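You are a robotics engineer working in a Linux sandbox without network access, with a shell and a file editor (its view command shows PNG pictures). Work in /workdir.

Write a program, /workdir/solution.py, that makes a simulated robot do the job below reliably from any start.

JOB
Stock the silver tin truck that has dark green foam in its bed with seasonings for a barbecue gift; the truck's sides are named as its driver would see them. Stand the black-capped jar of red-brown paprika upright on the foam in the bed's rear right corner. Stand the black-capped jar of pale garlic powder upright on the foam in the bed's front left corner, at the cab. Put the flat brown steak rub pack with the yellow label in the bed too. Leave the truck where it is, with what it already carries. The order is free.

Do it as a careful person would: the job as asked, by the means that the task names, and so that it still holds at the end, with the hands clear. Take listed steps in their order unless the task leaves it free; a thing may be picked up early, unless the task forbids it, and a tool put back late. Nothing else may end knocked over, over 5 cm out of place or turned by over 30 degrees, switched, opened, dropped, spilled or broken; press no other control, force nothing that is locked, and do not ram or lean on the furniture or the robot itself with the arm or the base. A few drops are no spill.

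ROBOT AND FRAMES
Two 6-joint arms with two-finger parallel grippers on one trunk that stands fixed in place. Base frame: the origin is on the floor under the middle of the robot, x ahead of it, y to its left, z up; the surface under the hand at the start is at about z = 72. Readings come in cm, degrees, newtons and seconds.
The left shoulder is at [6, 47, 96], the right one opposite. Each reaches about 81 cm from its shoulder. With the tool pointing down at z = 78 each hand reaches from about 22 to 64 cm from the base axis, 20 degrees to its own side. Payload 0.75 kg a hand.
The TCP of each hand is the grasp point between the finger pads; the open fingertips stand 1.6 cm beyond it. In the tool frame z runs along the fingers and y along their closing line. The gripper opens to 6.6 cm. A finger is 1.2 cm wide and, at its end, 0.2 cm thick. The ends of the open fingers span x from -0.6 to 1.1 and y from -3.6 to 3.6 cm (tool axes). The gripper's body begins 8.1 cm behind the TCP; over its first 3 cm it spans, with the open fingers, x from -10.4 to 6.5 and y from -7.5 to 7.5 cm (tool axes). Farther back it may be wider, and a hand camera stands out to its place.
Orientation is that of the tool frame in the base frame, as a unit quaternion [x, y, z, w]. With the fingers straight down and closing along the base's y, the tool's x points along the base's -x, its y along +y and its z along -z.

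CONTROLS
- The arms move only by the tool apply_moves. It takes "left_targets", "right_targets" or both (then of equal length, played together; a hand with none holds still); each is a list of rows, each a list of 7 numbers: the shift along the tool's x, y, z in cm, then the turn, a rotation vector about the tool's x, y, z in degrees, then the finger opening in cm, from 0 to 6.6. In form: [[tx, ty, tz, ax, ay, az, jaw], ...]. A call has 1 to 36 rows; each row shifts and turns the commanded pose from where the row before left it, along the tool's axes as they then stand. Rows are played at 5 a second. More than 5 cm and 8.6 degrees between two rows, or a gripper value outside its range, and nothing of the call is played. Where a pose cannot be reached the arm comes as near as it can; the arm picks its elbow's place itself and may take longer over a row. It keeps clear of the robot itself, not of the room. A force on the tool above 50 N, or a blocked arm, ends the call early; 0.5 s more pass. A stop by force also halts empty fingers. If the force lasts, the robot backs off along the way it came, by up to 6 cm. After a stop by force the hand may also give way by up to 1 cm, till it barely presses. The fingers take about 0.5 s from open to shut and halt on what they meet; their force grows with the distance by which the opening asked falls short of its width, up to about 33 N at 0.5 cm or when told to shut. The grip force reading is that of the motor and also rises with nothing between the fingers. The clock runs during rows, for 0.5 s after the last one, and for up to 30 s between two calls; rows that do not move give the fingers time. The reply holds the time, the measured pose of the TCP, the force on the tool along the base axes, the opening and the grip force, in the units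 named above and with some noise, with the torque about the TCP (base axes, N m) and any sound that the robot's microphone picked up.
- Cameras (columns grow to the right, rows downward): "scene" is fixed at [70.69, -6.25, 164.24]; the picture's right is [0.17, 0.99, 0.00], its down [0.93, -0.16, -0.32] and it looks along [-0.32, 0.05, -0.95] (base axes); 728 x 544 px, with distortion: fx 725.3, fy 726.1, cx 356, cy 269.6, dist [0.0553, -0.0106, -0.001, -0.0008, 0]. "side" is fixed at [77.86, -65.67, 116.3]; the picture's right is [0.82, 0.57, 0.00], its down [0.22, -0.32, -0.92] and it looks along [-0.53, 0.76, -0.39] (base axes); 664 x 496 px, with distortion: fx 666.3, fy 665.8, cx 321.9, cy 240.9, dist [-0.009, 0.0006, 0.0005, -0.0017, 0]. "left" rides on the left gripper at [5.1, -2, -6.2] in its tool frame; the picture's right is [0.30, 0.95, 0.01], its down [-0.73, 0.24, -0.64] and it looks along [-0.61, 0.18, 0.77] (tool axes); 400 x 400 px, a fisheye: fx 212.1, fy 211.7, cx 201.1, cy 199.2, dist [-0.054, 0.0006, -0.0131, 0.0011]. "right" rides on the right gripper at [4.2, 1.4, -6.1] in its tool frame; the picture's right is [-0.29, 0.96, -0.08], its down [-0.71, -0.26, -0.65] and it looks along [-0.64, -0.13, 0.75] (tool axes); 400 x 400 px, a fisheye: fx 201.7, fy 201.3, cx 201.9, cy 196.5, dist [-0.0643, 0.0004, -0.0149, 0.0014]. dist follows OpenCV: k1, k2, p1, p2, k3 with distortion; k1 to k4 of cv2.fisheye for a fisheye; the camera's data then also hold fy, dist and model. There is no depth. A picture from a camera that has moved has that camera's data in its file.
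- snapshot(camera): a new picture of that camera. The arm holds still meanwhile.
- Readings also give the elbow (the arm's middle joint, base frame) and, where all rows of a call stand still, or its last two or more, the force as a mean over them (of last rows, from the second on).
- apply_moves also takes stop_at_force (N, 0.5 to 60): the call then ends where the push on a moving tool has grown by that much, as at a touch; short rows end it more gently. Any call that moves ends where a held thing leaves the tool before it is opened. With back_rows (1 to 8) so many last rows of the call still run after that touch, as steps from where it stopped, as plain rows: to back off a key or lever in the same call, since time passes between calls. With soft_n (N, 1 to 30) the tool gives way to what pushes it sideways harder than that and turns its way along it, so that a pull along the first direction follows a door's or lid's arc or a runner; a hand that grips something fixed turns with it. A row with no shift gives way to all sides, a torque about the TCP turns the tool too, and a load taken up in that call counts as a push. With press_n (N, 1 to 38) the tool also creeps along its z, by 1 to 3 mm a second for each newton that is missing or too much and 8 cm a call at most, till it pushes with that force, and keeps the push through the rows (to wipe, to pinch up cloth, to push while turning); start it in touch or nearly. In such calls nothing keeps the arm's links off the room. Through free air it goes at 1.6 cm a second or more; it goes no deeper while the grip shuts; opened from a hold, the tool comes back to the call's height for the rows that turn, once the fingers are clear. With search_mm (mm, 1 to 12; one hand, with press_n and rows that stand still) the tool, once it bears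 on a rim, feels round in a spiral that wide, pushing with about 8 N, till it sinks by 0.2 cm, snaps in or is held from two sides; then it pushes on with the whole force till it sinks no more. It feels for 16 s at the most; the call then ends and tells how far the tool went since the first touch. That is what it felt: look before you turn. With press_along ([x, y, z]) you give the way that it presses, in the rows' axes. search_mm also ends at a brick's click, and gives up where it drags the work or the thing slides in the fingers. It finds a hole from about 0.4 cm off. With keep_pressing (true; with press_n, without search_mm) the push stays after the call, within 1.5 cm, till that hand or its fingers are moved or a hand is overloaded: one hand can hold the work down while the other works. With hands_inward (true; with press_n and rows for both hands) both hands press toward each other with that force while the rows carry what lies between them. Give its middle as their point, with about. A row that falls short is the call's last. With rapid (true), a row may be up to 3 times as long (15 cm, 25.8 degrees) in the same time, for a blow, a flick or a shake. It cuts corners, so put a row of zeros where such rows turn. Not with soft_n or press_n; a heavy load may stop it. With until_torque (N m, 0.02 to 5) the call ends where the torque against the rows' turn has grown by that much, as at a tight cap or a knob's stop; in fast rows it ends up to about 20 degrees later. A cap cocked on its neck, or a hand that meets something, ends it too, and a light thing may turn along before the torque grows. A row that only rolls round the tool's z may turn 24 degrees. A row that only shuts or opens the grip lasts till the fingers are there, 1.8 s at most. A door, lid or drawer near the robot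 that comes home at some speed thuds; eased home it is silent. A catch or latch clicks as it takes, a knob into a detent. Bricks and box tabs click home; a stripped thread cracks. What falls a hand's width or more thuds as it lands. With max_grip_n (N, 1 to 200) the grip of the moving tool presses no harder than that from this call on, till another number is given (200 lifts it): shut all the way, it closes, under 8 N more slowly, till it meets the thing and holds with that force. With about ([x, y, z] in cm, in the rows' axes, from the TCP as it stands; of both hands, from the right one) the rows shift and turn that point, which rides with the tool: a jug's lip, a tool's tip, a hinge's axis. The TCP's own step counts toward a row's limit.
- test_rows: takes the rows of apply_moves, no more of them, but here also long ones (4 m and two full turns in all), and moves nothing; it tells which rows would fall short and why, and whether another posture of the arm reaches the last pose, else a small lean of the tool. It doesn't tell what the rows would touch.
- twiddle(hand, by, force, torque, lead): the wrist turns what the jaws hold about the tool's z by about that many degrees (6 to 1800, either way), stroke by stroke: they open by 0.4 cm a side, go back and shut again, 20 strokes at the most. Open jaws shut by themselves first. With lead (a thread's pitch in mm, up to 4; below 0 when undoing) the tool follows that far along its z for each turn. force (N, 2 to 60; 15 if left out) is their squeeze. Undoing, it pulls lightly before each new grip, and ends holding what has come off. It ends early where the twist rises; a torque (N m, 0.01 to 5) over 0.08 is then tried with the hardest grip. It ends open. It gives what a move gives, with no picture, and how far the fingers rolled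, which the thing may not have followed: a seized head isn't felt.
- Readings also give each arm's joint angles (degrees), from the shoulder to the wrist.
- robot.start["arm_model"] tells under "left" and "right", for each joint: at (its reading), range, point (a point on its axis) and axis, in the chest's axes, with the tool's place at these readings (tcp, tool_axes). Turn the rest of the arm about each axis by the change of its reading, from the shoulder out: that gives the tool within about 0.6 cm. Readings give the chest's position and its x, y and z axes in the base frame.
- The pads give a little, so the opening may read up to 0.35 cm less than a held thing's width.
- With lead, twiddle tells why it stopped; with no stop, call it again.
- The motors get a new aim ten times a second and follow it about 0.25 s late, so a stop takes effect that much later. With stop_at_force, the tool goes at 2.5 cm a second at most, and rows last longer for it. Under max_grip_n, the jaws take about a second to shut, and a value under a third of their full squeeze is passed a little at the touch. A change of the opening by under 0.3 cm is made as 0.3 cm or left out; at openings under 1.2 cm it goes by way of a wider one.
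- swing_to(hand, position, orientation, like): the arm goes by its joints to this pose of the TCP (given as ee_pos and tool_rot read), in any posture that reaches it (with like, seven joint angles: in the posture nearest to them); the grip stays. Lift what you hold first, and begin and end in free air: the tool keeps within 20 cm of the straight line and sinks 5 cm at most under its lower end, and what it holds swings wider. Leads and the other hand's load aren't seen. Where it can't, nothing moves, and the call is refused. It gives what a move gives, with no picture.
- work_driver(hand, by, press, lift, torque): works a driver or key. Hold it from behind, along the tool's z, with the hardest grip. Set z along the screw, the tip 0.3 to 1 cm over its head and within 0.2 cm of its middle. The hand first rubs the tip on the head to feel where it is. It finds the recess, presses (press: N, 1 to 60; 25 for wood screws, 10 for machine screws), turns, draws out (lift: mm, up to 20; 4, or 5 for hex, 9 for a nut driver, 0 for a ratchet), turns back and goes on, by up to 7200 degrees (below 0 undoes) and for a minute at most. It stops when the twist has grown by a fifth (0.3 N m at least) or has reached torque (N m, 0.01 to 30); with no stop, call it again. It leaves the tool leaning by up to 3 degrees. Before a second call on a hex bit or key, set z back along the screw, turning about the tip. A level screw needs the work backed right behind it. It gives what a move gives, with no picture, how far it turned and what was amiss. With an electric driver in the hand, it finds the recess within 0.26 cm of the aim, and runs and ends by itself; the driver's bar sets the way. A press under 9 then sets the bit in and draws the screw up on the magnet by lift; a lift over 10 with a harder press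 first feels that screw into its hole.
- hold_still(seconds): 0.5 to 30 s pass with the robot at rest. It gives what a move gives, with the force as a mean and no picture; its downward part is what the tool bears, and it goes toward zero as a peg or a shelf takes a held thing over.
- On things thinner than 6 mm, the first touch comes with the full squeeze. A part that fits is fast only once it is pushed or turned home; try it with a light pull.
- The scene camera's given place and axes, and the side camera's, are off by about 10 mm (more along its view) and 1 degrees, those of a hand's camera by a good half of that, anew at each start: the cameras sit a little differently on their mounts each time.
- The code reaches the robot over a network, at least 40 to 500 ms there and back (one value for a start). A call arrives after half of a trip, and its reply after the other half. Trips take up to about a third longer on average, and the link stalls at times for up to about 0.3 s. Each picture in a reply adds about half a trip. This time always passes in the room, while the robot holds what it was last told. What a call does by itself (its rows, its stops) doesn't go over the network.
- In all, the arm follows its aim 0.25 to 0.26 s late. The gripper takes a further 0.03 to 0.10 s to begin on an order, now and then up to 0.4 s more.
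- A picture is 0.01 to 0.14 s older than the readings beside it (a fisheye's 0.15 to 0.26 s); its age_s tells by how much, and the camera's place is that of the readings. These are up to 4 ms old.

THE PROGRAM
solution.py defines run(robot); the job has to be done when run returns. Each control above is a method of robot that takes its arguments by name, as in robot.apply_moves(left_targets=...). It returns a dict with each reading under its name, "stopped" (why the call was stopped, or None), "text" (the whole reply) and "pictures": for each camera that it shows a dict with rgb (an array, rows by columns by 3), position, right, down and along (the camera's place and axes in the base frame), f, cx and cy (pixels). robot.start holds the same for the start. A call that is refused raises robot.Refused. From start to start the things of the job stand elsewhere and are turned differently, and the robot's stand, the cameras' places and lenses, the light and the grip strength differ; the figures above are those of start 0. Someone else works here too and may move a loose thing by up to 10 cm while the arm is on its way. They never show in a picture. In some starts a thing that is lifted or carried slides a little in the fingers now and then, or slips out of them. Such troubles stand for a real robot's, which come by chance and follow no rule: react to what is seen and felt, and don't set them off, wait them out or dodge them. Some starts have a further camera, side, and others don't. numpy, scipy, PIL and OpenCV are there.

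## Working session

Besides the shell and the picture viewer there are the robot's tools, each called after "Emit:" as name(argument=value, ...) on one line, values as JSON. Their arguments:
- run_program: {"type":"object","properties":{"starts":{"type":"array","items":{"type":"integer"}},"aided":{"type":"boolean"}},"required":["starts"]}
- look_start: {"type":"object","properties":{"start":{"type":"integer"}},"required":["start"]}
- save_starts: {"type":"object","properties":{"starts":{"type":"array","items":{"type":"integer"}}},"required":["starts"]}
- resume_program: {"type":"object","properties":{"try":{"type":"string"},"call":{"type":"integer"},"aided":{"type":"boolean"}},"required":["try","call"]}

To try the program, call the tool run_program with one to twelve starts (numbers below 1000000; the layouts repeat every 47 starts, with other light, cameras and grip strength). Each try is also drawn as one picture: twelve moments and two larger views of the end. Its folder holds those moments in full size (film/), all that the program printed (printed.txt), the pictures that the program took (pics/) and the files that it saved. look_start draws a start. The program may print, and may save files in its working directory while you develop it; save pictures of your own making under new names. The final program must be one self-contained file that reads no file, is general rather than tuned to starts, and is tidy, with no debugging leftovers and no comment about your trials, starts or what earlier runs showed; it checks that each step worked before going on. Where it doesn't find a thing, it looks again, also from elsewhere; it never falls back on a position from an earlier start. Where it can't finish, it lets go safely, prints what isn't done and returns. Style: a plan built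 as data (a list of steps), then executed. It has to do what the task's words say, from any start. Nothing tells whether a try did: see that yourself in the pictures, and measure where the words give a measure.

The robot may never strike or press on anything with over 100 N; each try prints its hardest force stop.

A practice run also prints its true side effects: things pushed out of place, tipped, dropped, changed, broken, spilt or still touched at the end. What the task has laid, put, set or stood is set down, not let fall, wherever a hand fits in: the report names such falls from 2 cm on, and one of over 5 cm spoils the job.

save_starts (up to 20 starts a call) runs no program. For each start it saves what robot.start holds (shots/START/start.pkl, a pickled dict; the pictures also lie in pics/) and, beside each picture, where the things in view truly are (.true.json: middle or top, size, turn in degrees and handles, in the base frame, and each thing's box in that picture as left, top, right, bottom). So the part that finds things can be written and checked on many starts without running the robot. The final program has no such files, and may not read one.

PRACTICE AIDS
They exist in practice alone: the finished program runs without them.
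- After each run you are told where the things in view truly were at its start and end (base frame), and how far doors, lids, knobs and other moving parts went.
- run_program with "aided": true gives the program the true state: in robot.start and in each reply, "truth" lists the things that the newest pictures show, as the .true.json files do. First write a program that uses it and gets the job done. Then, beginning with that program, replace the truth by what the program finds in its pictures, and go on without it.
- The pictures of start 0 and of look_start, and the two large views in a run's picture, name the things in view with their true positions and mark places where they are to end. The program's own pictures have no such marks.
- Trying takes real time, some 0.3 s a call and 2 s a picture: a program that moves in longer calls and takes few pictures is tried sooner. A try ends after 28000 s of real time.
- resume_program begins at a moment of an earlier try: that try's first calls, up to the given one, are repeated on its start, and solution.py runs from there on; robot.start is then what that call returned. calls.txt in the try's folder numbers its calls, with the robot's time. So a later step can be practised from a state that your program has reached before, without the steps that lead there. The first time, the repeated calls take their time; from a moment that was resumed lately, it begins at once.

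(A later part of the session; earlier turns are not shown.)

```bash
cd /workdir; cat src/d_world.py
```

```text
# ---------------------------------------------------------------- estimation

class Belief:
    """A Gaussian over named groups of unknowns."""

    def __init__(self):
        self.slots, self.mean, self.cov = {}, np.zeros(0), np.zeros((0, 0))

    def reset(self, key, spread, mean=0.0):
        if key not in self.slots:
            self.slots[key] = len(self.mean) + np.arange(len(spread))
            self.mean, self.cov = (np.pad(a, (0, len(spread))) for a in (self.mean, self.cov))
        slot = self.slots[key]
        self.mean[slot] = mean
        self.cov[slot] = self.cov[:, slot] = 0
        self.loosen(key, spread)

    def loosen(self, key, spread):
        self.cov[self.slots[key], self.slots[key]] += np.square(spread)

    def __getitem__(self, key):
        return self.mean[self.slots[key]]

    def spread(self, key):
        return np.sqrt(self.cov[self.slots[key], self.slots[key]])

    def modes(self, keys):
        """The indices of these groups, and independent ways in which they and the rest may err."""
        index = np.concatenate([self.slots[key] for key in dict.fromkeys(keys)])
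        index = index[self.cov[index, index] > 1e-12]
        variances, axes = np.linalg.eigh(self.cov[np.ix_(index, index)])
        return index, self.cov[:, index] @ axes / np.sqrt(np.maximum(variances, 1e-12))


@dataclass
class Thing:
    """A shape at a pose relative to its carrier: the table, the truck or a hand."""
    shape: object
    carrier: str
    pose: np.ndarray


class World:
    """What is known of the things and of the errors of the arms and the cameras."""
    JOINT_ERROR = [1.2, 0.8, 0.8, 3.0, 2.5, 3.0]
    JOINT_PLAY = [0.04, 0.04, 0.04, 0.15, 0.12, 0.15]

    def __init__(self, chains, mounts):
        self.chains, self.mounts = chains, mounts
        self.things, self.belief, self.current = {}, Belief(), None
        self.random = np.random.default_rng(0)
        self.belief.reset("workplace", [0.04])      # by what share it is larger than usual
        self.belief.reset("table", [0.8])
        self.belief.reset(("scene", "mount"), [1.2, 1.2, 2.0, 1.2, 1.2, 1.0])
        for hand in HANDS:
            self.belief.reset((hand, "mount"), [0.45, 0.45, 0.6, 0.5, 0.5, 0.5])
            self.belief.reset((hand, "joints"), self.JOINT_ERROR)
        self.forget_play()

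    def forget_play(self):
        """The play in the joints is new after every move."""
        self.current = None
        for hand in HANDS:
            self.belief.reset((hand, "play"), self.JOINT_PLAY)

    def attend(self, view):
        """Take up the state of the hands in this view."""
        if view is not self.current:
            self.forget_play()
            self.current = view
            for hand in HANDS:
                self.put((hand, "fingers"), Fingers(view.openings[hand]), hand, np.eye(4), [0.05] * 3 + [0.3] * 3)

    def best_of(self, trial, options, least=0.0):
        """Run the trial with each option on a copy of what is known. Keeps the best outcome and gives its score."""
        belief, things = self.belief, self.things
        best = 0.0, belief, things
        try:
            for option in options:
                self.belief, self.things = copy.deepcopy(belief), dict(things)
                if (score := trial(option)) > max(least, best[0]):
                    best = score, self.belief, self.things
        finally:
            score, self.belief, self.things = best
        return score

    def put(self, name, shape, carrier, pose, spread=np.zeros(6)):
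        """Start afresh on where a thing is; what is known of its size stays."""
        if (name, "size") not in self.belief.slots:
            self.belief.reset((name, "size"), shape.stretch_spread)
        self.belief.reset((name, "pose"), spread)
        self.things[name] = Thing(shape, carrier, pose)

    def hand_over(self, name, carrier, moment, pose=None):
        """From now on the thing, where it is or at this pose, moves with this carrier."""
        pose = self.pose(name, moment) if pose is None else pose
        self.put(name, self.things[name].shape, carrier, relative(self.pose(carrier, moment), pose))

    def joint_error(self, hand):
        return self.belief[hand, "joints"] + self.belief[hand, "play"]

    def table_height(self):
        return TABLE_HEIGHT * (1 + self.belief["workplace"][0]) + self.belief["table"][0]

    def scale(self, name):
        if name == "table":
            return np.ones(3)
        shape = self.things[name].shape
        return 1 + self.belief["workplace"] * shape.grows_with_workplace + self.belief[name, "size"] @ shape.stretches

    def pose(self, name, moment=None):
        """The true pose of the table, a hand or a thing; the moment holds the arms' readings."""
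        if name == "table":
            return shift(z=self.table_height())
        if name in HANDS:
            return self.chains[name].forward(moment.joints[name] + self.joint_error(name))
        thing = self.things[name]
        return self.pose(thing.carrier, moment) @ self.hold(name) @ shift(z=thing.shape.foot * self.scale(name)[2])

    def hold(self, name):
        """A thing's pose relative to its carrier. It errs along its own axes, or along the tool's if it is held."""
        thing, error = self.things[name], twist(self.belief[name, "pose"])
        return error @ thing.pose if thing.carrier in HANDS else thing.pose @ error

    def doubt(self, name, slide, spin, rise=0.0, tip=0.0):
        """Allow for a thing to have moved along, and off, what it bears on: something level or a finger's pad."""
        thing = self.things[name]
        normal = Y if thing.carrier in HANDS else np.abs(thing.pose[2, :3])
        spread = np.r_[slide * (1 - normal) + rise * normal, tip * (1 - normal) + spin * normal]
        spread[5] *= not thing.shape.is_round
        self.belief.loosen((name, "pose"), spread)

    def load(self, hand):
        """The name of what this hand holds, if anything."""
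        held = [name for name, thing in self.things.items() if thing.carrier == hand and name != (hand, "fingers")]
        return held[0] if held else None

    def placement(self, name, moment=None):
        """The map from a thing's model to the base frame, with its size."""
        return self.pose(name, moment) @ np.diag([*self.scale(name), 1])

    def camera(self, view):
        name = view.camera
        given = self.pose(name, view) @ self.mounts[name] if name in HANDS else view.pose
        return given @ twist(self.belief[name, "mount"])

    def unknowns(self, name):
        """The groups of unknowns on which the pose of this camera, hand or thing depends."""
        if name == "table":
            return [name, "workplace"]
        if name in HANDS:
            return [(name, "mount"), (name, "joints"), (name, "play")]
        if name in self.things:
            return [(name, "pose"), (name, "size"), "workplace"] + self.unknowns(self.things[name].carrier)
        return [(name, "mount")]

    def pixels(self, view, points):
        return view.project(apply(np.linalg.inv(self.camera(view)), points))

    def unscreened(self, eyes, points, ignore, moment=None):
        """Which lines of sight pass by the base plate and the things; at a given moment, by the fingers too."""
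        screens = [(self.placement(name, moment), thing.shape.screens) for name, thing in self.things.items()
                   if name not in ignore and (moment or thing.carrier not in HANDS)]
        clear = True
        for placement, boxes in screens + [(np.eye(4), BASE_PLATE)]:
            starts, ends = (apply(np.linalg.inv(placement), ends) for ends in (points, eyes))
            enter, leave = crossings(starts, ends - starts, boxes)
            clear = clear & np.all(np.minimum(leave, 1) < np.maximum(enter, 0.002), axis=1)
        return clear

    def in_sight(self, view, points, ignore=()):
        """Which of these points are in the picture and not hidden by a thing or an arm."""
        eye = self.camera(view)[:3, 3]
        seen = (sample(view.inside, self.pixels(view, points)) > 0.99) & self.unscreened(eye, points, ignore, view)
        for hand in HANDS:
            if hand != view.camera:
                tool, joints, _ = self.chains[hand].links(view.joints[hand])
                limb = np.vstack([np.linspace(joints[1], joints[2], 6), np.linspace(joints[2], joints[4], 7),
                                  apply(tool, [(0, 0, -16), (0, 4, -10), (0, -4, -10), (-7, 0, -10)])])
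                miss = np.linalg.norm(np.cross(unit(points - eye)[:, None], limb - eye), axis=2)
                seen &= miss.min(1) > 5.5
        return seen

    def match(self, view, name, leniency=0.0):
        """Fit a thing to a picture and learn from it. Gives the quality, or 0 if it is not there."""
        self.attend(view)
        fit = Fit(self, view, name)
        if fit.quality < self.things[name].shape.least_match - leniency or fit.surprise > 6:
            return 0.0
        self.belief.mean, self.belief.cov = fit.mean, fit.cov
        return fit.quality

    def calibrate(self, views):
        """Match a hand's fingers, then the truck in that order of its views which explains them best."""
        view = views[0]
        brightest = dict(view.picture, rgb=np.max([other.picture["rgb"] for other in views], axis=0))
        self.match(View(view.camera, brightest, view.joints, view.openings), (view.camera, "fingers"))
        orders = [views[first:] + views[:first] for first in range(len(views))]
        return self.best_of(lambda order: np.mean([self.match(view, "truck") for view in order]), orders, 0.5)


class Fit:
    """The best match of one thing's edges to one picture that the belief allows."""

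    def __init__(self, world, view, name):
        self.world, self.view, self.name = world, view, name
        self.quality, self.surprise = 0.0, 0.0
        self.mean, self.cov = world.belief.mean, world.belief.cov
        self.gather()
        if len(self.points) >= 20:
            keys = world.unknowns(view.camera) + world.unknowns(name)
            self.index, self.modes = world.belief.modes(keys)
            self.refine(self.search())

    def gather(self):
        """Collect the model's edge points that the picture should show."""
        placement = self.world.placement(self.name, self.view)
        eye = relative(placement, self.world.camera(self.view))[:3, 3]
        shape = self.world.things[self.name].shape
        edges = shape.edges(eye)
        points, tangents, low = (np.vstack([getattr(edge, part) for edge in edges])
                                 for part in ("points", "tangents", "low_side"))
        owner = np.repeat(np.arange(len(edges)), [len(edge.points) for edge in edges])
        ignore = () if isinstance(shape, Truck) else (self.name,)
        seen = self.world.in_sight(self.view, apply(placement, points), ignore)
        handed = np.sum(np.cross(points - eye, tangents) * low, 1)
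        self.points, self.tangents = points[seen], (tangents * np.sign(handed)[:, None])[seen]
        self.channels = np.array([edge.channel for edge in edges])[owner[seen]]
        model_error = 0.03 * self.view.focal[0] / np.linalg.norm(self.points - eye, axis=1)
        crowd = np.maximum(np.bincount(owner[seen])[owner[seen]] / 3, 2)
        self.trust = 1 / ((0.3 ** 2 + model_error ** 2) * crowd)

    def pixels(self, mean, points):
        belief = self.world.belief
        kept, belief.mean = belief.mean, mean
        to_camera = relative(self.world.camera(self.view), self.world.placement(self.name, self.view))
        belief.mean = kept
        return self.view.project(apply(to_camera, points))

    def outline(self, amounts):
        """Pixels and normals of the edge points, given so much of each mode."""
        mean = self.world.belief.mean + self.modes @ amounts
        pixels, ahead = self.pixels(mean, np.array([self.points, self.points + 0.02 * self.tangents]))
        return pixels, unit(ahead - pixels) @ [[0, -1], [1, 0]]

    def rates(self, amounts):
        """How the pixels move with each mode."""
        mean = self.world.belief.mean + self.modes @ amounts
        nudges = 1e-4 * np.eye(len(mean))[self.index]
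        moved = np.stack([self.pixels(mean + nudge, self.points) for nudge in nudges], -1)
        return (moved - self.pixels(mean, self.points)[..., None]) / 1e-4 @ self.modes[self.index]

    def search(self):
        """A random search, from coarse to fine, along the modes that move the outline most."""
        start = np.zeros(self.modes.shape[1])
        (pixels, normals), rates = self.outline(start), self.rates(start)
        across = np.einsum("ni,nik->nk", normals, rates) / np.sqrt(len(pixels))
        _, spreads, axes = np.linalg.svd(across, full_matrices=False)
        spreads, axes = spreads[spreads > 0.5], axes[spreads > 0.5]
        if not len(spreads):
            return start
        motion = rates @ axes.T
        count = int(np.clip(30 * np.prod(1 + spreads), 300, 12000))
        guesses = 1.3 * self.world.random.normal(size=(count, len(spreads)))
        weights = np.sqrt(self.trust) / np.sqrt(self.trust).sum()
        for blur in (2.5, 1.8, 1.2, 0.8, 0.5):
            scores = -0.004 * np.sum(guesses ** 2, 1)
            for channel in np.unique(self.channels):
                own, slopes = self.channels == channel, self.view.slopes(channel, blur)
                for batch in np.array_split(np.arange(len(guesses)), len(guesses) // 500 + 1):
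                    moved = pixels[own] + np.inner(guesses[batch], motion[own])
                    slope = np.einsum("gni,ni->gn", sample(slopes, moved), normals[own])
                    scores[batch] += np.clip(slope / 0.08, 0, 1) @ weights[own]
            best = guesses[np.argsort(-scores)[:30]]
            steps = self.world.random.normal(size=(40,) + best.shape) * np.minimum(0.6 * blur / spreads, 0.7)
            guesses = np.vstack([best, *(best + steps)])
        return best[0] @ axes

    def refine(self, amounts):
        """An iterated Kalman update that pays little heed to stray edges."""
        rates = self.rates(amounts)
        for reach in (4, 3, 2, 2):
            pixels, normals = self.outline(amounts)
            offsets, strength = self.view.find_edges(pixels, normals, self.channels, reach)
            across = np.einsum("ni,nik->nk", normals, rates)
            wanted = offsets + across @ amounts
            for _ in range(5):
                misses = wanted - across @ amounts
                weighted = across.T * (self.trust * strength / (1 + (misses / (0.5 * reach)) ** 2) ** 2)
                remaining = np.linalg.inv(weighted @ across + np.eye(len(amounts)))
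                amounts = remaining @ weighted @ wanted
        self.quality = np.average(strength * (np.abs(misses) < 1.0), weights=np.sqrt(self.trust))
        self.surprise = np.linalg.norm(amounts)
        self.mean = self.mean + self.modes @ amounts
        self.cov = self.cov - self.modes @ (np.eye(len(amounts)) - remaining) @ self.modes.T


class Pattern:
    """The print on a thing as one hand's camera saw it: the contrasts between pairs of points on its skin."""
    SLIP = np.array([0.3, 0.1, 0.5, 1.5, 4.0, 2.0])     # how a held thing may move, in the tool's frame
    TIP = np.array([0.15, 0.15, 0.15, 3.0, 3.0, 3.0])   # and a standing one, in its own

    def __init__(self, world, view, name):
        self.world, self.name = world, name
        placement = world.placement(name, view)
        eye = relative(placement, world.camera(view))[:3, 3]
        spans = world.random.normal(size=(3000, 2)) * world.random.choice([0.015, 0.035, 0.08], (3000, 1)) * (2.5, 1)
        spots = np.clip(world.random.uniform(-1, 1, (3000, 2)) + [spans, -spans], -1, 1)
        self.pairs = np.array([world.things[name].shape.skin(eye, *ends.T) for ends in spots])
        self.pairs = self.pairs[:, self.shown(view)]
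        self.contrasts = view.contrasts(world.pixels(view, apply(placement, self.pairs)))

    def shown(self, view):
        points = apply(self.world.placement(self.name, view), self.pairs)
        return np.all([self.world.in_sight(view, ends, [self.name]) for ends in points], axis=0)

    def follow(self, view):
        """Move the thing to where this picture of the same camera shows its print. Tells whether it does."""
        world, carrier, shown = self.world, self.world.things[self.name].carrier, self.shown(view)
        if shown.sum() < 400:
            return False
        pose = world.pose(self.name, view)
        frame, spread = (world.pose(carrier, view), self.SLIP) if carrier in HANDS else (pose, self.TIP)
        to_camera = relative(world.camera(view), frame)
        pairs = apply(relative(frame, world.placement(self.name, view)), self.pairs[:, shown])
        wanted = self.contrasts[shown]

        def project(moves, points):
            turns = to_camera[:3, :3] @ Rotation.from_rotvec((moves * spread)[:, 3:], degrees=True).as_matrix()
            moved = points[:, None] @ turns.transpose(0, 2, 1) + apply(to_camera, (moves * spread)[:, None, :3])
            return view.project(moved.astype(np.float32))

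        def agreement(moves, count=None):
            batches = np.array_split(moves, len(moves) // 500 + 1)
            seen = np.vstack([view.contrasts(project(batch, pairs[:, :count])) for batch in batches])
            return unit(seen) @ unit(wanted[:count]) - 0.012 * np.log1p(4 * moves ** 2).sum(1)

        rest = np.zeros((1, 6))
        rates = (project(np.eye(6), pairs) - project(rest, pairs))[0].reshape(6, -1) / np.sqrt(len(wanted))
        axes, motions, _ = np.linalg.svd(rates, full_matrices=False)
        moves = world.random.normal(size=(NG, 6)) * np.linspace(0, 2, NG)[:, None]
        moves[NG // 4:, :3] -= np.outer(world.random.uniform(0, 7, 3 * NG // 4), frame[2, :3] * spread[2] / spread[:3])
        for count, kept, jitter in ((120, 300, 0.8), (250, 80, 0.6), (400, 25, 0.4), (800, 12, 0.25), (1600, 8, 0.15)):
            best = moves[np.argsort(-agreement(moves, count))[:kept]]
            steps = world.random.normal(size=(20,) + best.shape) * np.minimum(jitter / motions, 0.7)
            moves = np.vstack([best, *(best + steps @ axes.T)])
        moves = np.vstack([rest, moves])
        scores = agreement(moves) - 0.06 * moves.any(1)
        self.dbg = scores[0], scores[1:].max(), moves[1 + np.argmax(scores[1:])] * spread
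        if found := scores.max() > 0.4:
            move = twist(moves[np.argmax(scores)] * spread)
            world.hand_over(self.name, carrier, view, frame @ move @ relative(frame, pose))
        return found
NG = 30000
```

```bash
cd /workdir; cat src/a_geometry.py src/f_rig.py src/g_planner.py
```

```text
"""Stock the tin gift truck with a jar of paprika, a jar of garlic powder and a steak rub pack.

Outline models of the truck, the goods and the fingers are matched to every picture. One Kalman
filter turns the matches into the places of the things and the errors of arms and cameras.
Lengths are in cm and angles in degrees; poses are 4 x 4 matrices.
"""
import collections
import copy
import itertools
import time
from dataclasses import dataclass

import cv2
import numpy as np
from scipy.optimize import approx_fprime, least_squares, lsq_linear
from scipy.spatial.transform import Rotation

HANDS = ("left", "right")
OPEN = 6.6
GENTLE_GRIP, FULL_GRIP = 15, 200    # limits in newtons, for closing on a thing and for carrying it
TABLE_HEIGHT = 72.5     # in a workplace of the usual size
BASE_PLATE = np.array([[(-40, -70, 0), (17, 70, 84)]])     # the box on which the arms are mounted
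X, Y, Z = np.eye(3)


# ---------------------------------------------------------------- geometry

def unit(vectors):
    return vectors / (np.linalg.norm(vectors, axis=-1, keepdims=True) + 1e-12)


def pose_of(position=(0, 0, 0), rotation=np.eye(3)):
    pose = np.eye(4)
    pose[:3, :3], pose[:3, 3] = rotation, position
    return pose


def shift(x=0.0, y=0.0, z=0.0):
    return pose_of((x, y, z))


def turn(vector):
    return pose_of(rotation=cv2.Rodrigues(np.radians(vector))[0])


def twist(six):
    return shift(*six[:3]) @ turn(six[3:])


def turn_of(pose):
    return Rotation.from_matrix(pose[:3, :3]).as_rotvec(degrees=True)


def apply(pose, points):
    return np.asarray(points, float) @ pose[:3, :3].T + pose[:3, 3]


def relative(base, pose):
    return np.linalg.solve(base, pose)


def bearing(vector):
    return np.degrees(np.arctan2(vector[1], vector[0]))


def level(angle):
    """Horizontal unit vectors with these bearings."""
    angle = np.radians(angle)
    return np.stack([np.cos(angle), np.sin(angle), 0 * angle], -1)


def wrap(angle, period=360):
    return (angle + period / 2) % period - period / 2


def lean(pose):
    return np.degrees(np.arccos(np.clip(pose[2, 2], -1, 1)))


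def distance(a, b):
    return np.linalg.norm(a[:3, 3] - b[:3, 3])


def blend(a, b, part):
    pose = a @ turn(part * turn_of(relative(a, b)))
    pose[:3, 3] += part * (b[:3, 3] - a[:3, 3])
    return pose


def tool_pose(position, heading, tilt):
    """Fingers down, then tipped towards the heading; they close along a level line."""
    return shift(*position) @ turn(heading * Z) @ turn((180 - tilt) * Y)


class Chain:
    """Kinematics of one arm."""

    def __init__(self, model, chest):
        self.used = np.linalg.norm(model["axis"], axis=1) > 0.5
        self.rest = np.array(model["at"])[self.used]
        self.limits = np.array(model["range"])[self.used]
        self.points = apply(chest, model["point"])[self.used]
        self.axes = unit(np.array(model["axis"])[self.used]) @ chest[:3, :3].T
        tool_axes = Rotation.from_matrix(np.transpose(model["tool_axes"]))
        self.tool = chest @ pose_of(model["tcp"], tool_axes.as_matrix())
        self.shoulder = self.points[1]

    def links(self, joints):
        """The tool's pose, and the point and the axis of each joint."""
        pose, points, axes = np.eye(4), [], []
        for point, axis, angle in zip(self.points, self.axes, joints - self.rest):
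            points.append(apply(pose, point))
            axes.append(pose[:3, :3] @ axis)
            hinge = turn(axis * angle)
            hinge[:3, 3] = point - hinge[:3, :3] @ point
            pose = pose @ hinge
        return pose @ self.tool, np.array(points), np.array(axes)

    def forward(self, joints):
        return self.links(joints)[0]

    def inverse(self, target, joints):
        """The joint angles near the given ones that come closest to the target."""
        joints = np.array(joints, float)
        for _ in range(40):
            pose, points, axes = self.links(joints)
            spin = cv2.Rodrigues(target[:3, :3] @ pose[:3, :3].T)[0].ravel()
            error = np.r_[target[:3, 3] - pose[:3, 3], 20 * spin]
            if np.linalg.norm(error) < 2e-3:
                break
            rates = np.c_[np.cross(axes, pose[:3, 3] - points), 20 * axes]
            step = np.degrees(np.linalg.solve(rates @ rates.T + 0.3 * np.eye(6), rates @ error))
            joints += step / max(1, np.abs(step).max() / 25)
        return joints

    def posture(self, target):
        """The joint angles, elbow up and wrist bent down, that reach the target, or None."""
        _, points, _ = self.links(self.rest)
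        wrist = apply(target @ np.linalg.inv(self.tool), points[4]) - self.shoulder
        upper, fore = np.linalg.norm(points[[2, 4]] - points[[1, 2]], axis=1)
        if not 18 < np.linalg.norm(wrist) < upper + fore - 0.3:
            return None

        def arm_angles(span):
            length = np.linalg.norm(span)
            at_shoulder = np.arccos((upper ** 2 + length ** 2 - fore ** 2) / (2 * upper * length))
            at_elbow = np.arccos((upper ** 2 + fore ** 2 - length ** 2) / (2 * upper * fore))
            return np.array([self.axes[0, 2] * bearing(span),
                             -np.degrees(np.arcsin(span[2] / length) + at_shoulder), -np.degrees(at_elbow)])

        joints = np.r_[self.rest[:3] + arm_angles(wrist) - arm_angles(points[4] - self.shoulder), 0, 0, 0]
        straight, _, axes = self.links(joints)
        frame = np.column_stack([axes[3], axes[4], np.cross(axes[3], axes[4])])
        bend = Rotation.from_matrix(frame.T @ target[:3, :3] @ straight[:3, :3].T @ frame)
        joints[3:] = bend.as_euler("XYX", degrees=True) * (1, 1, np.sign(axes[3] @ axes[5]))
        return joints if np.all((joints > self.limits[:, 0]) & (joints < self.limits[:, 1])) else None

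    def glide(self, first, last, step):
        """Joint angles that take the tool along a straight line, starting and ending gently."""
        start, end = self.forward(first), self.forward(last)
        count = int(max(distance(start, end) / step, np.abs(last - first).max() / 5)) + 1
        path = []
        for part in (1 - np.cos(np.linspace(0, np.pi, count + 1)[1:])) / 2:
            joints = first + part * (last - first)
            path.append(self.inverse(pose_of(blend(start, end, part)[:3, 3], self.forward(joints)[:3, :3]), joints))


# ---------------------------------------------------------------- the robot

class Setback(Exception):
    """Something has not worked."""


def rows_between(a, b, jaw):
    """Rows for apply_moves from one pose to another, none of them too long."""
    count = int(max(distance(a, b) / 4.8, np.linalg.norm(turn_of(relative(a, b))) / 8.3)) + 1
    poses = [blend(a, b, part) for part in np.linspace(0, 1, count + 1)]
    steps = [relative(before, after) for before, after in zip(poses, poses[1:])]
    return [[*step[:3, 3].tolist(), *turn_of(step).tolist(), jaw] for step in steps]


class Rig:
    """Moves the hands to true poses, allowing for the friction in the joints, and takes pictures."""
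    DROOP = np.array([0, 1.0, 0.3, 0, 0, 0])    # how far each joint hangs below its command
    WEIGHTS = np.array([1, 1, 0.45])            # a miss in height matters less than one to the side

    def __init__(self, robot):
        self.robot, start = robot, robot.start
        chest = pose_of(start["chest position"], np.transpose(start["chest axes"]))
        self.chains = {hand: Chain(start["arm_model"][hand], chest) for hand in HANDS}
        self.jaws = dict.fromkeys(HANDS, OPEN)
        self.ways = {hand: np.zeros(6) for hand in HANDS}     # in which each joint has turned last
        self.read(start)
        self.mounts = {hand: relative(chain.forward(self.joints[hand]), camera_pose(start["pictures"][hand]))
                       for hand, chain in self.chains.items()}
        self.world = World(self.chains, self.mounts)

    def read(self, reply):
        self.joints, self.openings = {}, {}
        for hand, chain in self.chains.items():
            tool = pose_of(reply[f"{hand}_ee_pos"], Rotation.from_quat(reply[f"{hand}_tool_rot"]).as_matrix())
            self.joints[hand] = chain.inverse(tool, np.array(reply[f"{hand}_joint angles"])[chain.used])
            self.openings[hand] = reply[f"{hand}_opening"]

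    def tool(self, hand):
        return self.world.pose(hand, self)

    def holds(self, hand):
        return self.jaws[hand] == 0 and self.openings[hand] > 0.15

    def snapshot(self, camera):
        time.sleep(0.7)     # a picture is older than its readings, so the arm has to be at rest
        picture = self.robot.snapshot(camera=camera)["pictures"][camera]
        if camera in HANDS:
            tool = camera_pose(picture) @ np.linalg.inv(self.mounts[camera])
            self.joints[camera] = self.chains[camera].inverse(tool, self.joints[camera])
        view = View(camera, picture, dict(self.joints), dict(self.openings))
        self.world.attend(view)
        return view

    def play(self, hand, rows, **options):
        self.world.forget_play()
        for first in range(0, len(rows), 36):
            try:
                reply = self.robot.apply_moves(**{f"{hand}_targets": rows[first:first + 36]}, **options)
            except self.robot.Refused as refusal:
                raise Setback(f"a move was refused ({refusal})") from None
            self.read(reply)
            if reply["stopped"]:
                self.ways[hand] = np.sign(self.DROOP)
                raise Setback(f"the {hand} arm was stopped ({reply['stopped']})")

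    def command(self, hand, joints, ways):
        """The pose to ask for, so that joints which turn in these ways come to rest at these readings."""
        points = self.chains[hand].links(joints)[1]
        stretch = np.linalg.norm((points[4] - points[1])[:2])
        friction = (0.13, 0.27 + 0.019 * stretch, 0.45, 0.1, 0.16, 0.14)
        return self.chains[hand].forward(joints + ways * friction - self.DROOP)

    def follow(self, hand, path):
        """Lead the joints along a path of readings."""
        reached, ways = self.joints[hand], self.ways[hand]
        poses = [self.command(hand, reached, ways)]
        for joints in [*path, path[-1]]:
            moves = np.abs(joints - reached) > 0.03
            ways = np.where(moves, np.sign(joints - reached), ways)
            if len(poses) == 1:
                poses.append(self.command(hand, reached, ways))
            reached = np.where(moves, joints, reached)
            poses.append(self.command(hand, reached, ways))
        self.ways[hand] = ways
        self.play(hand, [row for a, b in zip(poses, poses[1:]) for row in rows_between(a, b, self.jaws[hand])])

    def move(self, hand, target, step=2.5):
        """Take the hand along a straight line, by about this much in each row."""
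        chain, error = self.chains[hand], self.world.joint_error(hand)
        joints = chain.posture(target)
        if joints is None:
            raise Setback(f"a pose is out of the {hand} arm's reach")
        self.follow(hand, chain.glide(self.joints[hand] + error, joints, step) - error)

    def nudge(self, hand, point, offset):
        """Shift a point of the tool a little; shoulder and elbow, which stick most, turn back only if need be."""
        joints, ways = self.joints[hand], self.ways[hand]
        tool, points, axes = self.chains[hand].links(joints)
        rates = np.radians(np.cross(axes, apply(tool, point) - points)) * self.WEIGHTS
        system = np.vstack([rates.T, 0.1 * np.eye(6)]), np.r_[offset * self.WEIGHTS, np.zeros(6)]
        for one_way in ((0, 1, 1, 0, 0, 0), (0, 1, 0, 0, 0, 0), 0):
            bounds = np.where(ways * one_way > 0, 0, -np.inf), np.where(ways * one_way < 0, 0, np.inf)
            change = lsq_linear(*system, bounds).x
            if np.linalg.norm(system[0] @ change - system[1]) < 0.13:
                break
        self.follow(hand, [joints + change])

    def settle(self, hand, target, point=np.zeros(3), tolerance=0.2, step=0.8):
        """Move, then nudge until this point of the tool is where the target puts it."""
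        self.move(hand, target, step)
        for _ in range(8):
            miss = apply(target, point) - apply(self.tool(hand), point)
            if np.linalg.norm(miss[:2]) < tolerance and abs(miss[2]) < max(tolerance, 0.3):
                break
            self.nudge(hand, point, miss)

    def set_jaws(self, hand, opening, rows=3, **options):
        self.jaws[hand] = float(opening)
        self.play(hand, [[0.0] * 6 + [self.jaws[hand]]] * rows, **options)


# ---------------------------------------------------------------- planning

HAND_BALLS = np.array([(0, -5, -11, 3), (0, 0, -11, 3), (0, 5, -11, 3), (-7.5, 0, -11, 3),
                       (4, 0, -9.5, 2.5), (0, 0, -16, 4), (0, 0, -21, 4.5)])    # centres and radii


def gaps(world, points, ignore=None):
    """The distance of each point from the table, the robot's base plate and the things that stand about."""
    gap = points[..., 2] - world.table_height()
    obstacles = [(world.placement(name), thing.shape.solids) for name, thing in world.things.items()
                 if name != ignore and thing.carrier not in HANDS]
    for placement, boxes in obstacles + [(np.eye(4), BASE_PLATE)]:
        local = apply(np.linalg.inv(placement), points)[..., None, :]
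        outside = np.maximum(boxes[:, 0] - local, local - boxes[:, 1])
        signed = np.linalg.norm(np.maximum(outside, 0), axis=-1) + np.minimum(outside.max(-1), 0)
        gap = np.minimum(gap, signed.min(-1))
    return gap


def clearances(world, hand, tools, opening, ignore=None):
    """For each pose, the least gap round the hand and its load, and their least height over the table."""
    corners = [Fingers(opening).corners]
    if (load := world.load(hand)) not in (None, ignore):
        low, high = world.things[load].shape.solids[0]
        corners.append(apply(world.hold(load), lattice(*np.linspace(low, high, 3).T)))
    balls = np.vstack([np.pad(np.vstack(corners), [(0, 0), (0, 1)]), HAND_BALLS, [*world.mounts[hand][:3, 3], 2]])
    centres = np.array([apply(tool, balls[:, :3]) for tool in tools])
    heights = centres[..., 2] - world.table_height()
    return (gaps(world, centres, ignore) - balls[:, 3]).min(1), (heights - balls[:, 3]).min(1)


def awkwardness(chain, tool):
    """A cost for the posture that reaches a pose; infinite if there is no sound one."""
    joints = chain.posture(tool)
    if joints is None:
        return np.inf
    _, shoulder, elbow, roll, bend, spin = joints
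    room = np.array([shoulder / 10, (elbow - 35) / 22, (125 - abs(roll)) / 70,
                     (bend - 14) / 16, (120 - bend) / 25, (168 - abs(spin)) / 70])
    sound = np.all(room > (0, -0.5, 0, 0, 0, 0))
    return 3 * np.sum(np.maximum(1 - room, 0) ** 2) + abs(roll) / 300 if sound else np.inf


def cheapest(world, hand, tools, opening, ignore=None, extra=0.0, least_gap=0.15):
    """The cost and the index of the best of these poses."""
    gap = clearances(world, hand, tools, opening, ignore)[0] - least_gap
    costs = np.where(gap > 0, extra + 3 * np.maximum(1 - gap / 0.9, 0) ** 2, np.inf)
    best = np.inf, 0
    for index in np.argsort(costs):
        if costs[index] < best[0]:
            best = min(best, (costs[index] + awkwardness(world.chains[hand], tools[index]), index))
    return best


def obscurity(world, name, poses, cameras):
    """A cost for each camera pose, by how much of the thing at the matching pose is hidden from it."""
    axis = [np.reshape(poses, (-1, 4, 4))[:, :3] @ (0, 0, height, 1) for height in (0.6, 2.5, 4.5, 7)]
    return sum(~world.unscreened(cameras[:, :3, 3], points, [name]) for points in axis)


def vantage(world, hand, point, swing, tilt, reach, name=None):
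    """A pose whose camera shows the point, or the thing there, above the fingers, as near as may be to these wishes."""
    outward = bearing(point - world.chains[hand].shoulder)
    changes = lattice(range(-60, 61, 20), range(-20, 31, 10), (0, 3, 7, 12, 20, 30))
    tools = []
    for heading, tipped, away in changes + (outward + swing, tilt, reach):
        eye = point - away * tool_pose(point, heading, tipped + 16)[:3, 2]
        tools.append(tool_pose(eye, heading, tipped) @ shift(*-world.mounts[hand][:3, 3]))
    too_low = clearances(world, hand, tools, OPEN)[1] < 13
    extra = np.where(too_low, np.inf, np.abs(changes) @ (0.03, 0.05, 0.1))
    if name:
        pose, cameras = world.pose(name), np.array(tools) @ world.mounts[hand]
        edge_on = np.maximum(0.45 - np.abs(unit(cameras[:, :3, 3] - point) @ pose[:3, 1]), 0)
        extra += 1.5 * obscurity(world, name, pose, cameras) + 8 * edge_on * (not world.things[name].shape.is_round)
    cost, index = cheapest(world, hand, tools, OPEN, extra=extra, least_gap=3.5)
    if cost == np.inf:
        raise Setback(f"the {hand} hand has no place to look from")
    return tools[index]


def raised(chain, tool, rise):
    """The pose so much higher, drawn towards the shoulder as far as the reach requires."""
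    inward = -level(bearing(apply(tool, -20 * Z) - chain.shoulder))
    for pull in np.arange(0, 20, 0.25):
        if chain.posture(pose := shift(*pull * inward + rise * Z) @ tool) is not None:
            return pose
    raise Setback("the hand cannot be raised there")


def overpass(world, hand, start, target, opening):
    """The ends of the lowest level path between two poses that passes well over everything."""
    chain = world.chains[hand]
    for height in max(start[2, 3], target[2, 3]) + np.arange(0, 30, 1.5):
        ends = [raised(chain, tool, height - tool[2, 3]) for tool in (start, target)]
        path = chain.glide(*map(chain.posture, ends), step=2)
        gap, headroom = clearances(world, hand, ends + [chain.forward(joints) for joints in path], opening)
        if gap.min() > 1.8 and headroom.min() > 11:
            return ends
    raise Setback(f"the {hand} hand has no clear path")


def cheapest_hold(world, hand, name, poses, grips, opening, least_gap=0.15):
    """The cost and the index of the best pair of a pose of the thing and a pose of the hand in the thing's frame."""
    tools = np.array(poses) @ np.array(grips)
    slant = np.degrees(np.arccos(np.clip(-tools[:, 2, 2], -1, 1)))
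    extra = ((slant - 25) / 31) ** 2 + 20 * np.abs(tools[:, 2, 1])
    extra += obscurity(world, name, poses, tools @ world.mounts[hand])
    return cheapest(world, hand, tools, opening, name, extra, least_gap)


@dataclass
class Grip:
    """A hand, its pose in the frame of the thing, and its opening on the thing and before that."""
    cost: float = np.inf
    hand: str = None
    pose: np.ndarray = None
    width: float = 0.0
    opening: float = OPEN


def best_grip(world, name, goals, reach_thing=True):
    """The best grip for taking the thing from where it is to one of these poses."""
    shape, scale, pose = world.things[name].shape, world.scale(name), world.pose(name)
    if lean(pose) < 45:
        tilts, slack = (25, 32, 18, 39, 10, 46, 55), 2.6
    else:
        tilts, slack = (-55, -65, -75, -90, 55, 65, 75, 90), 1.6
    best = Grip()
    for hand, hold, tilt in itertools.product(HANDS, shape.holds, tilts):
        if hold.cost > best.cost:
            continue
        held = tool_pose((shape.height * scale[2] - hold.depth) * Z, 0, tilt) @ shift(-Fingers.middle, 0, -hold.retreat)
        poses = [turn(spin * Z) @ held for spin in hold.spins]
        width = hold.width * scale[0]
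        grip = Grip(hold.cost, hand, poses[0], width, min(OPEN, width + slack))
        if reach_thing:
            cost, index = cheapest_hold(world, hand, name, pose, poses, grip.opening)
            grip.cost, grip.pose = grip.cost + cost, poses[index]
        if grip.cost < best.cost:
            grip.cost += cheapest_hold(world, hand, name, goals, grip.pose, grip.width + 0.3, 0.05)[0]
        best = min(best, grip, key=lambda candidate: candidate.cost)
    return best


def bare_spot(world, views, ignore):
    """A spot on the table, in easy reach of both hands, that the views show to be empty."""
    spots = lattice(range(28, 50), range(-24, 25), [world.table_height()])
    disc = np.vstack([radius * level(np.arange(0, 360, 30)) for radius in (1.2, 2.8, 4.4)])
    points = (spots[:, None] + disc).reshape(-1, 3)
    bare = np.max([view.colour("bare", world.pixels(view, points)) * world.in_sight(view, points)
                   for view in views], axis=0).reshape(len(spots), -1).mean(1)
    crowding = np.maximum(8 - gaps(world, spots + 8 * Z, ignore), 0)
    return spots[np.argmin(100 * (1 - bare) + crowding ** 2 + np.linalg.norm(spots[:, :2] - (31, 0), axis=1))]
```

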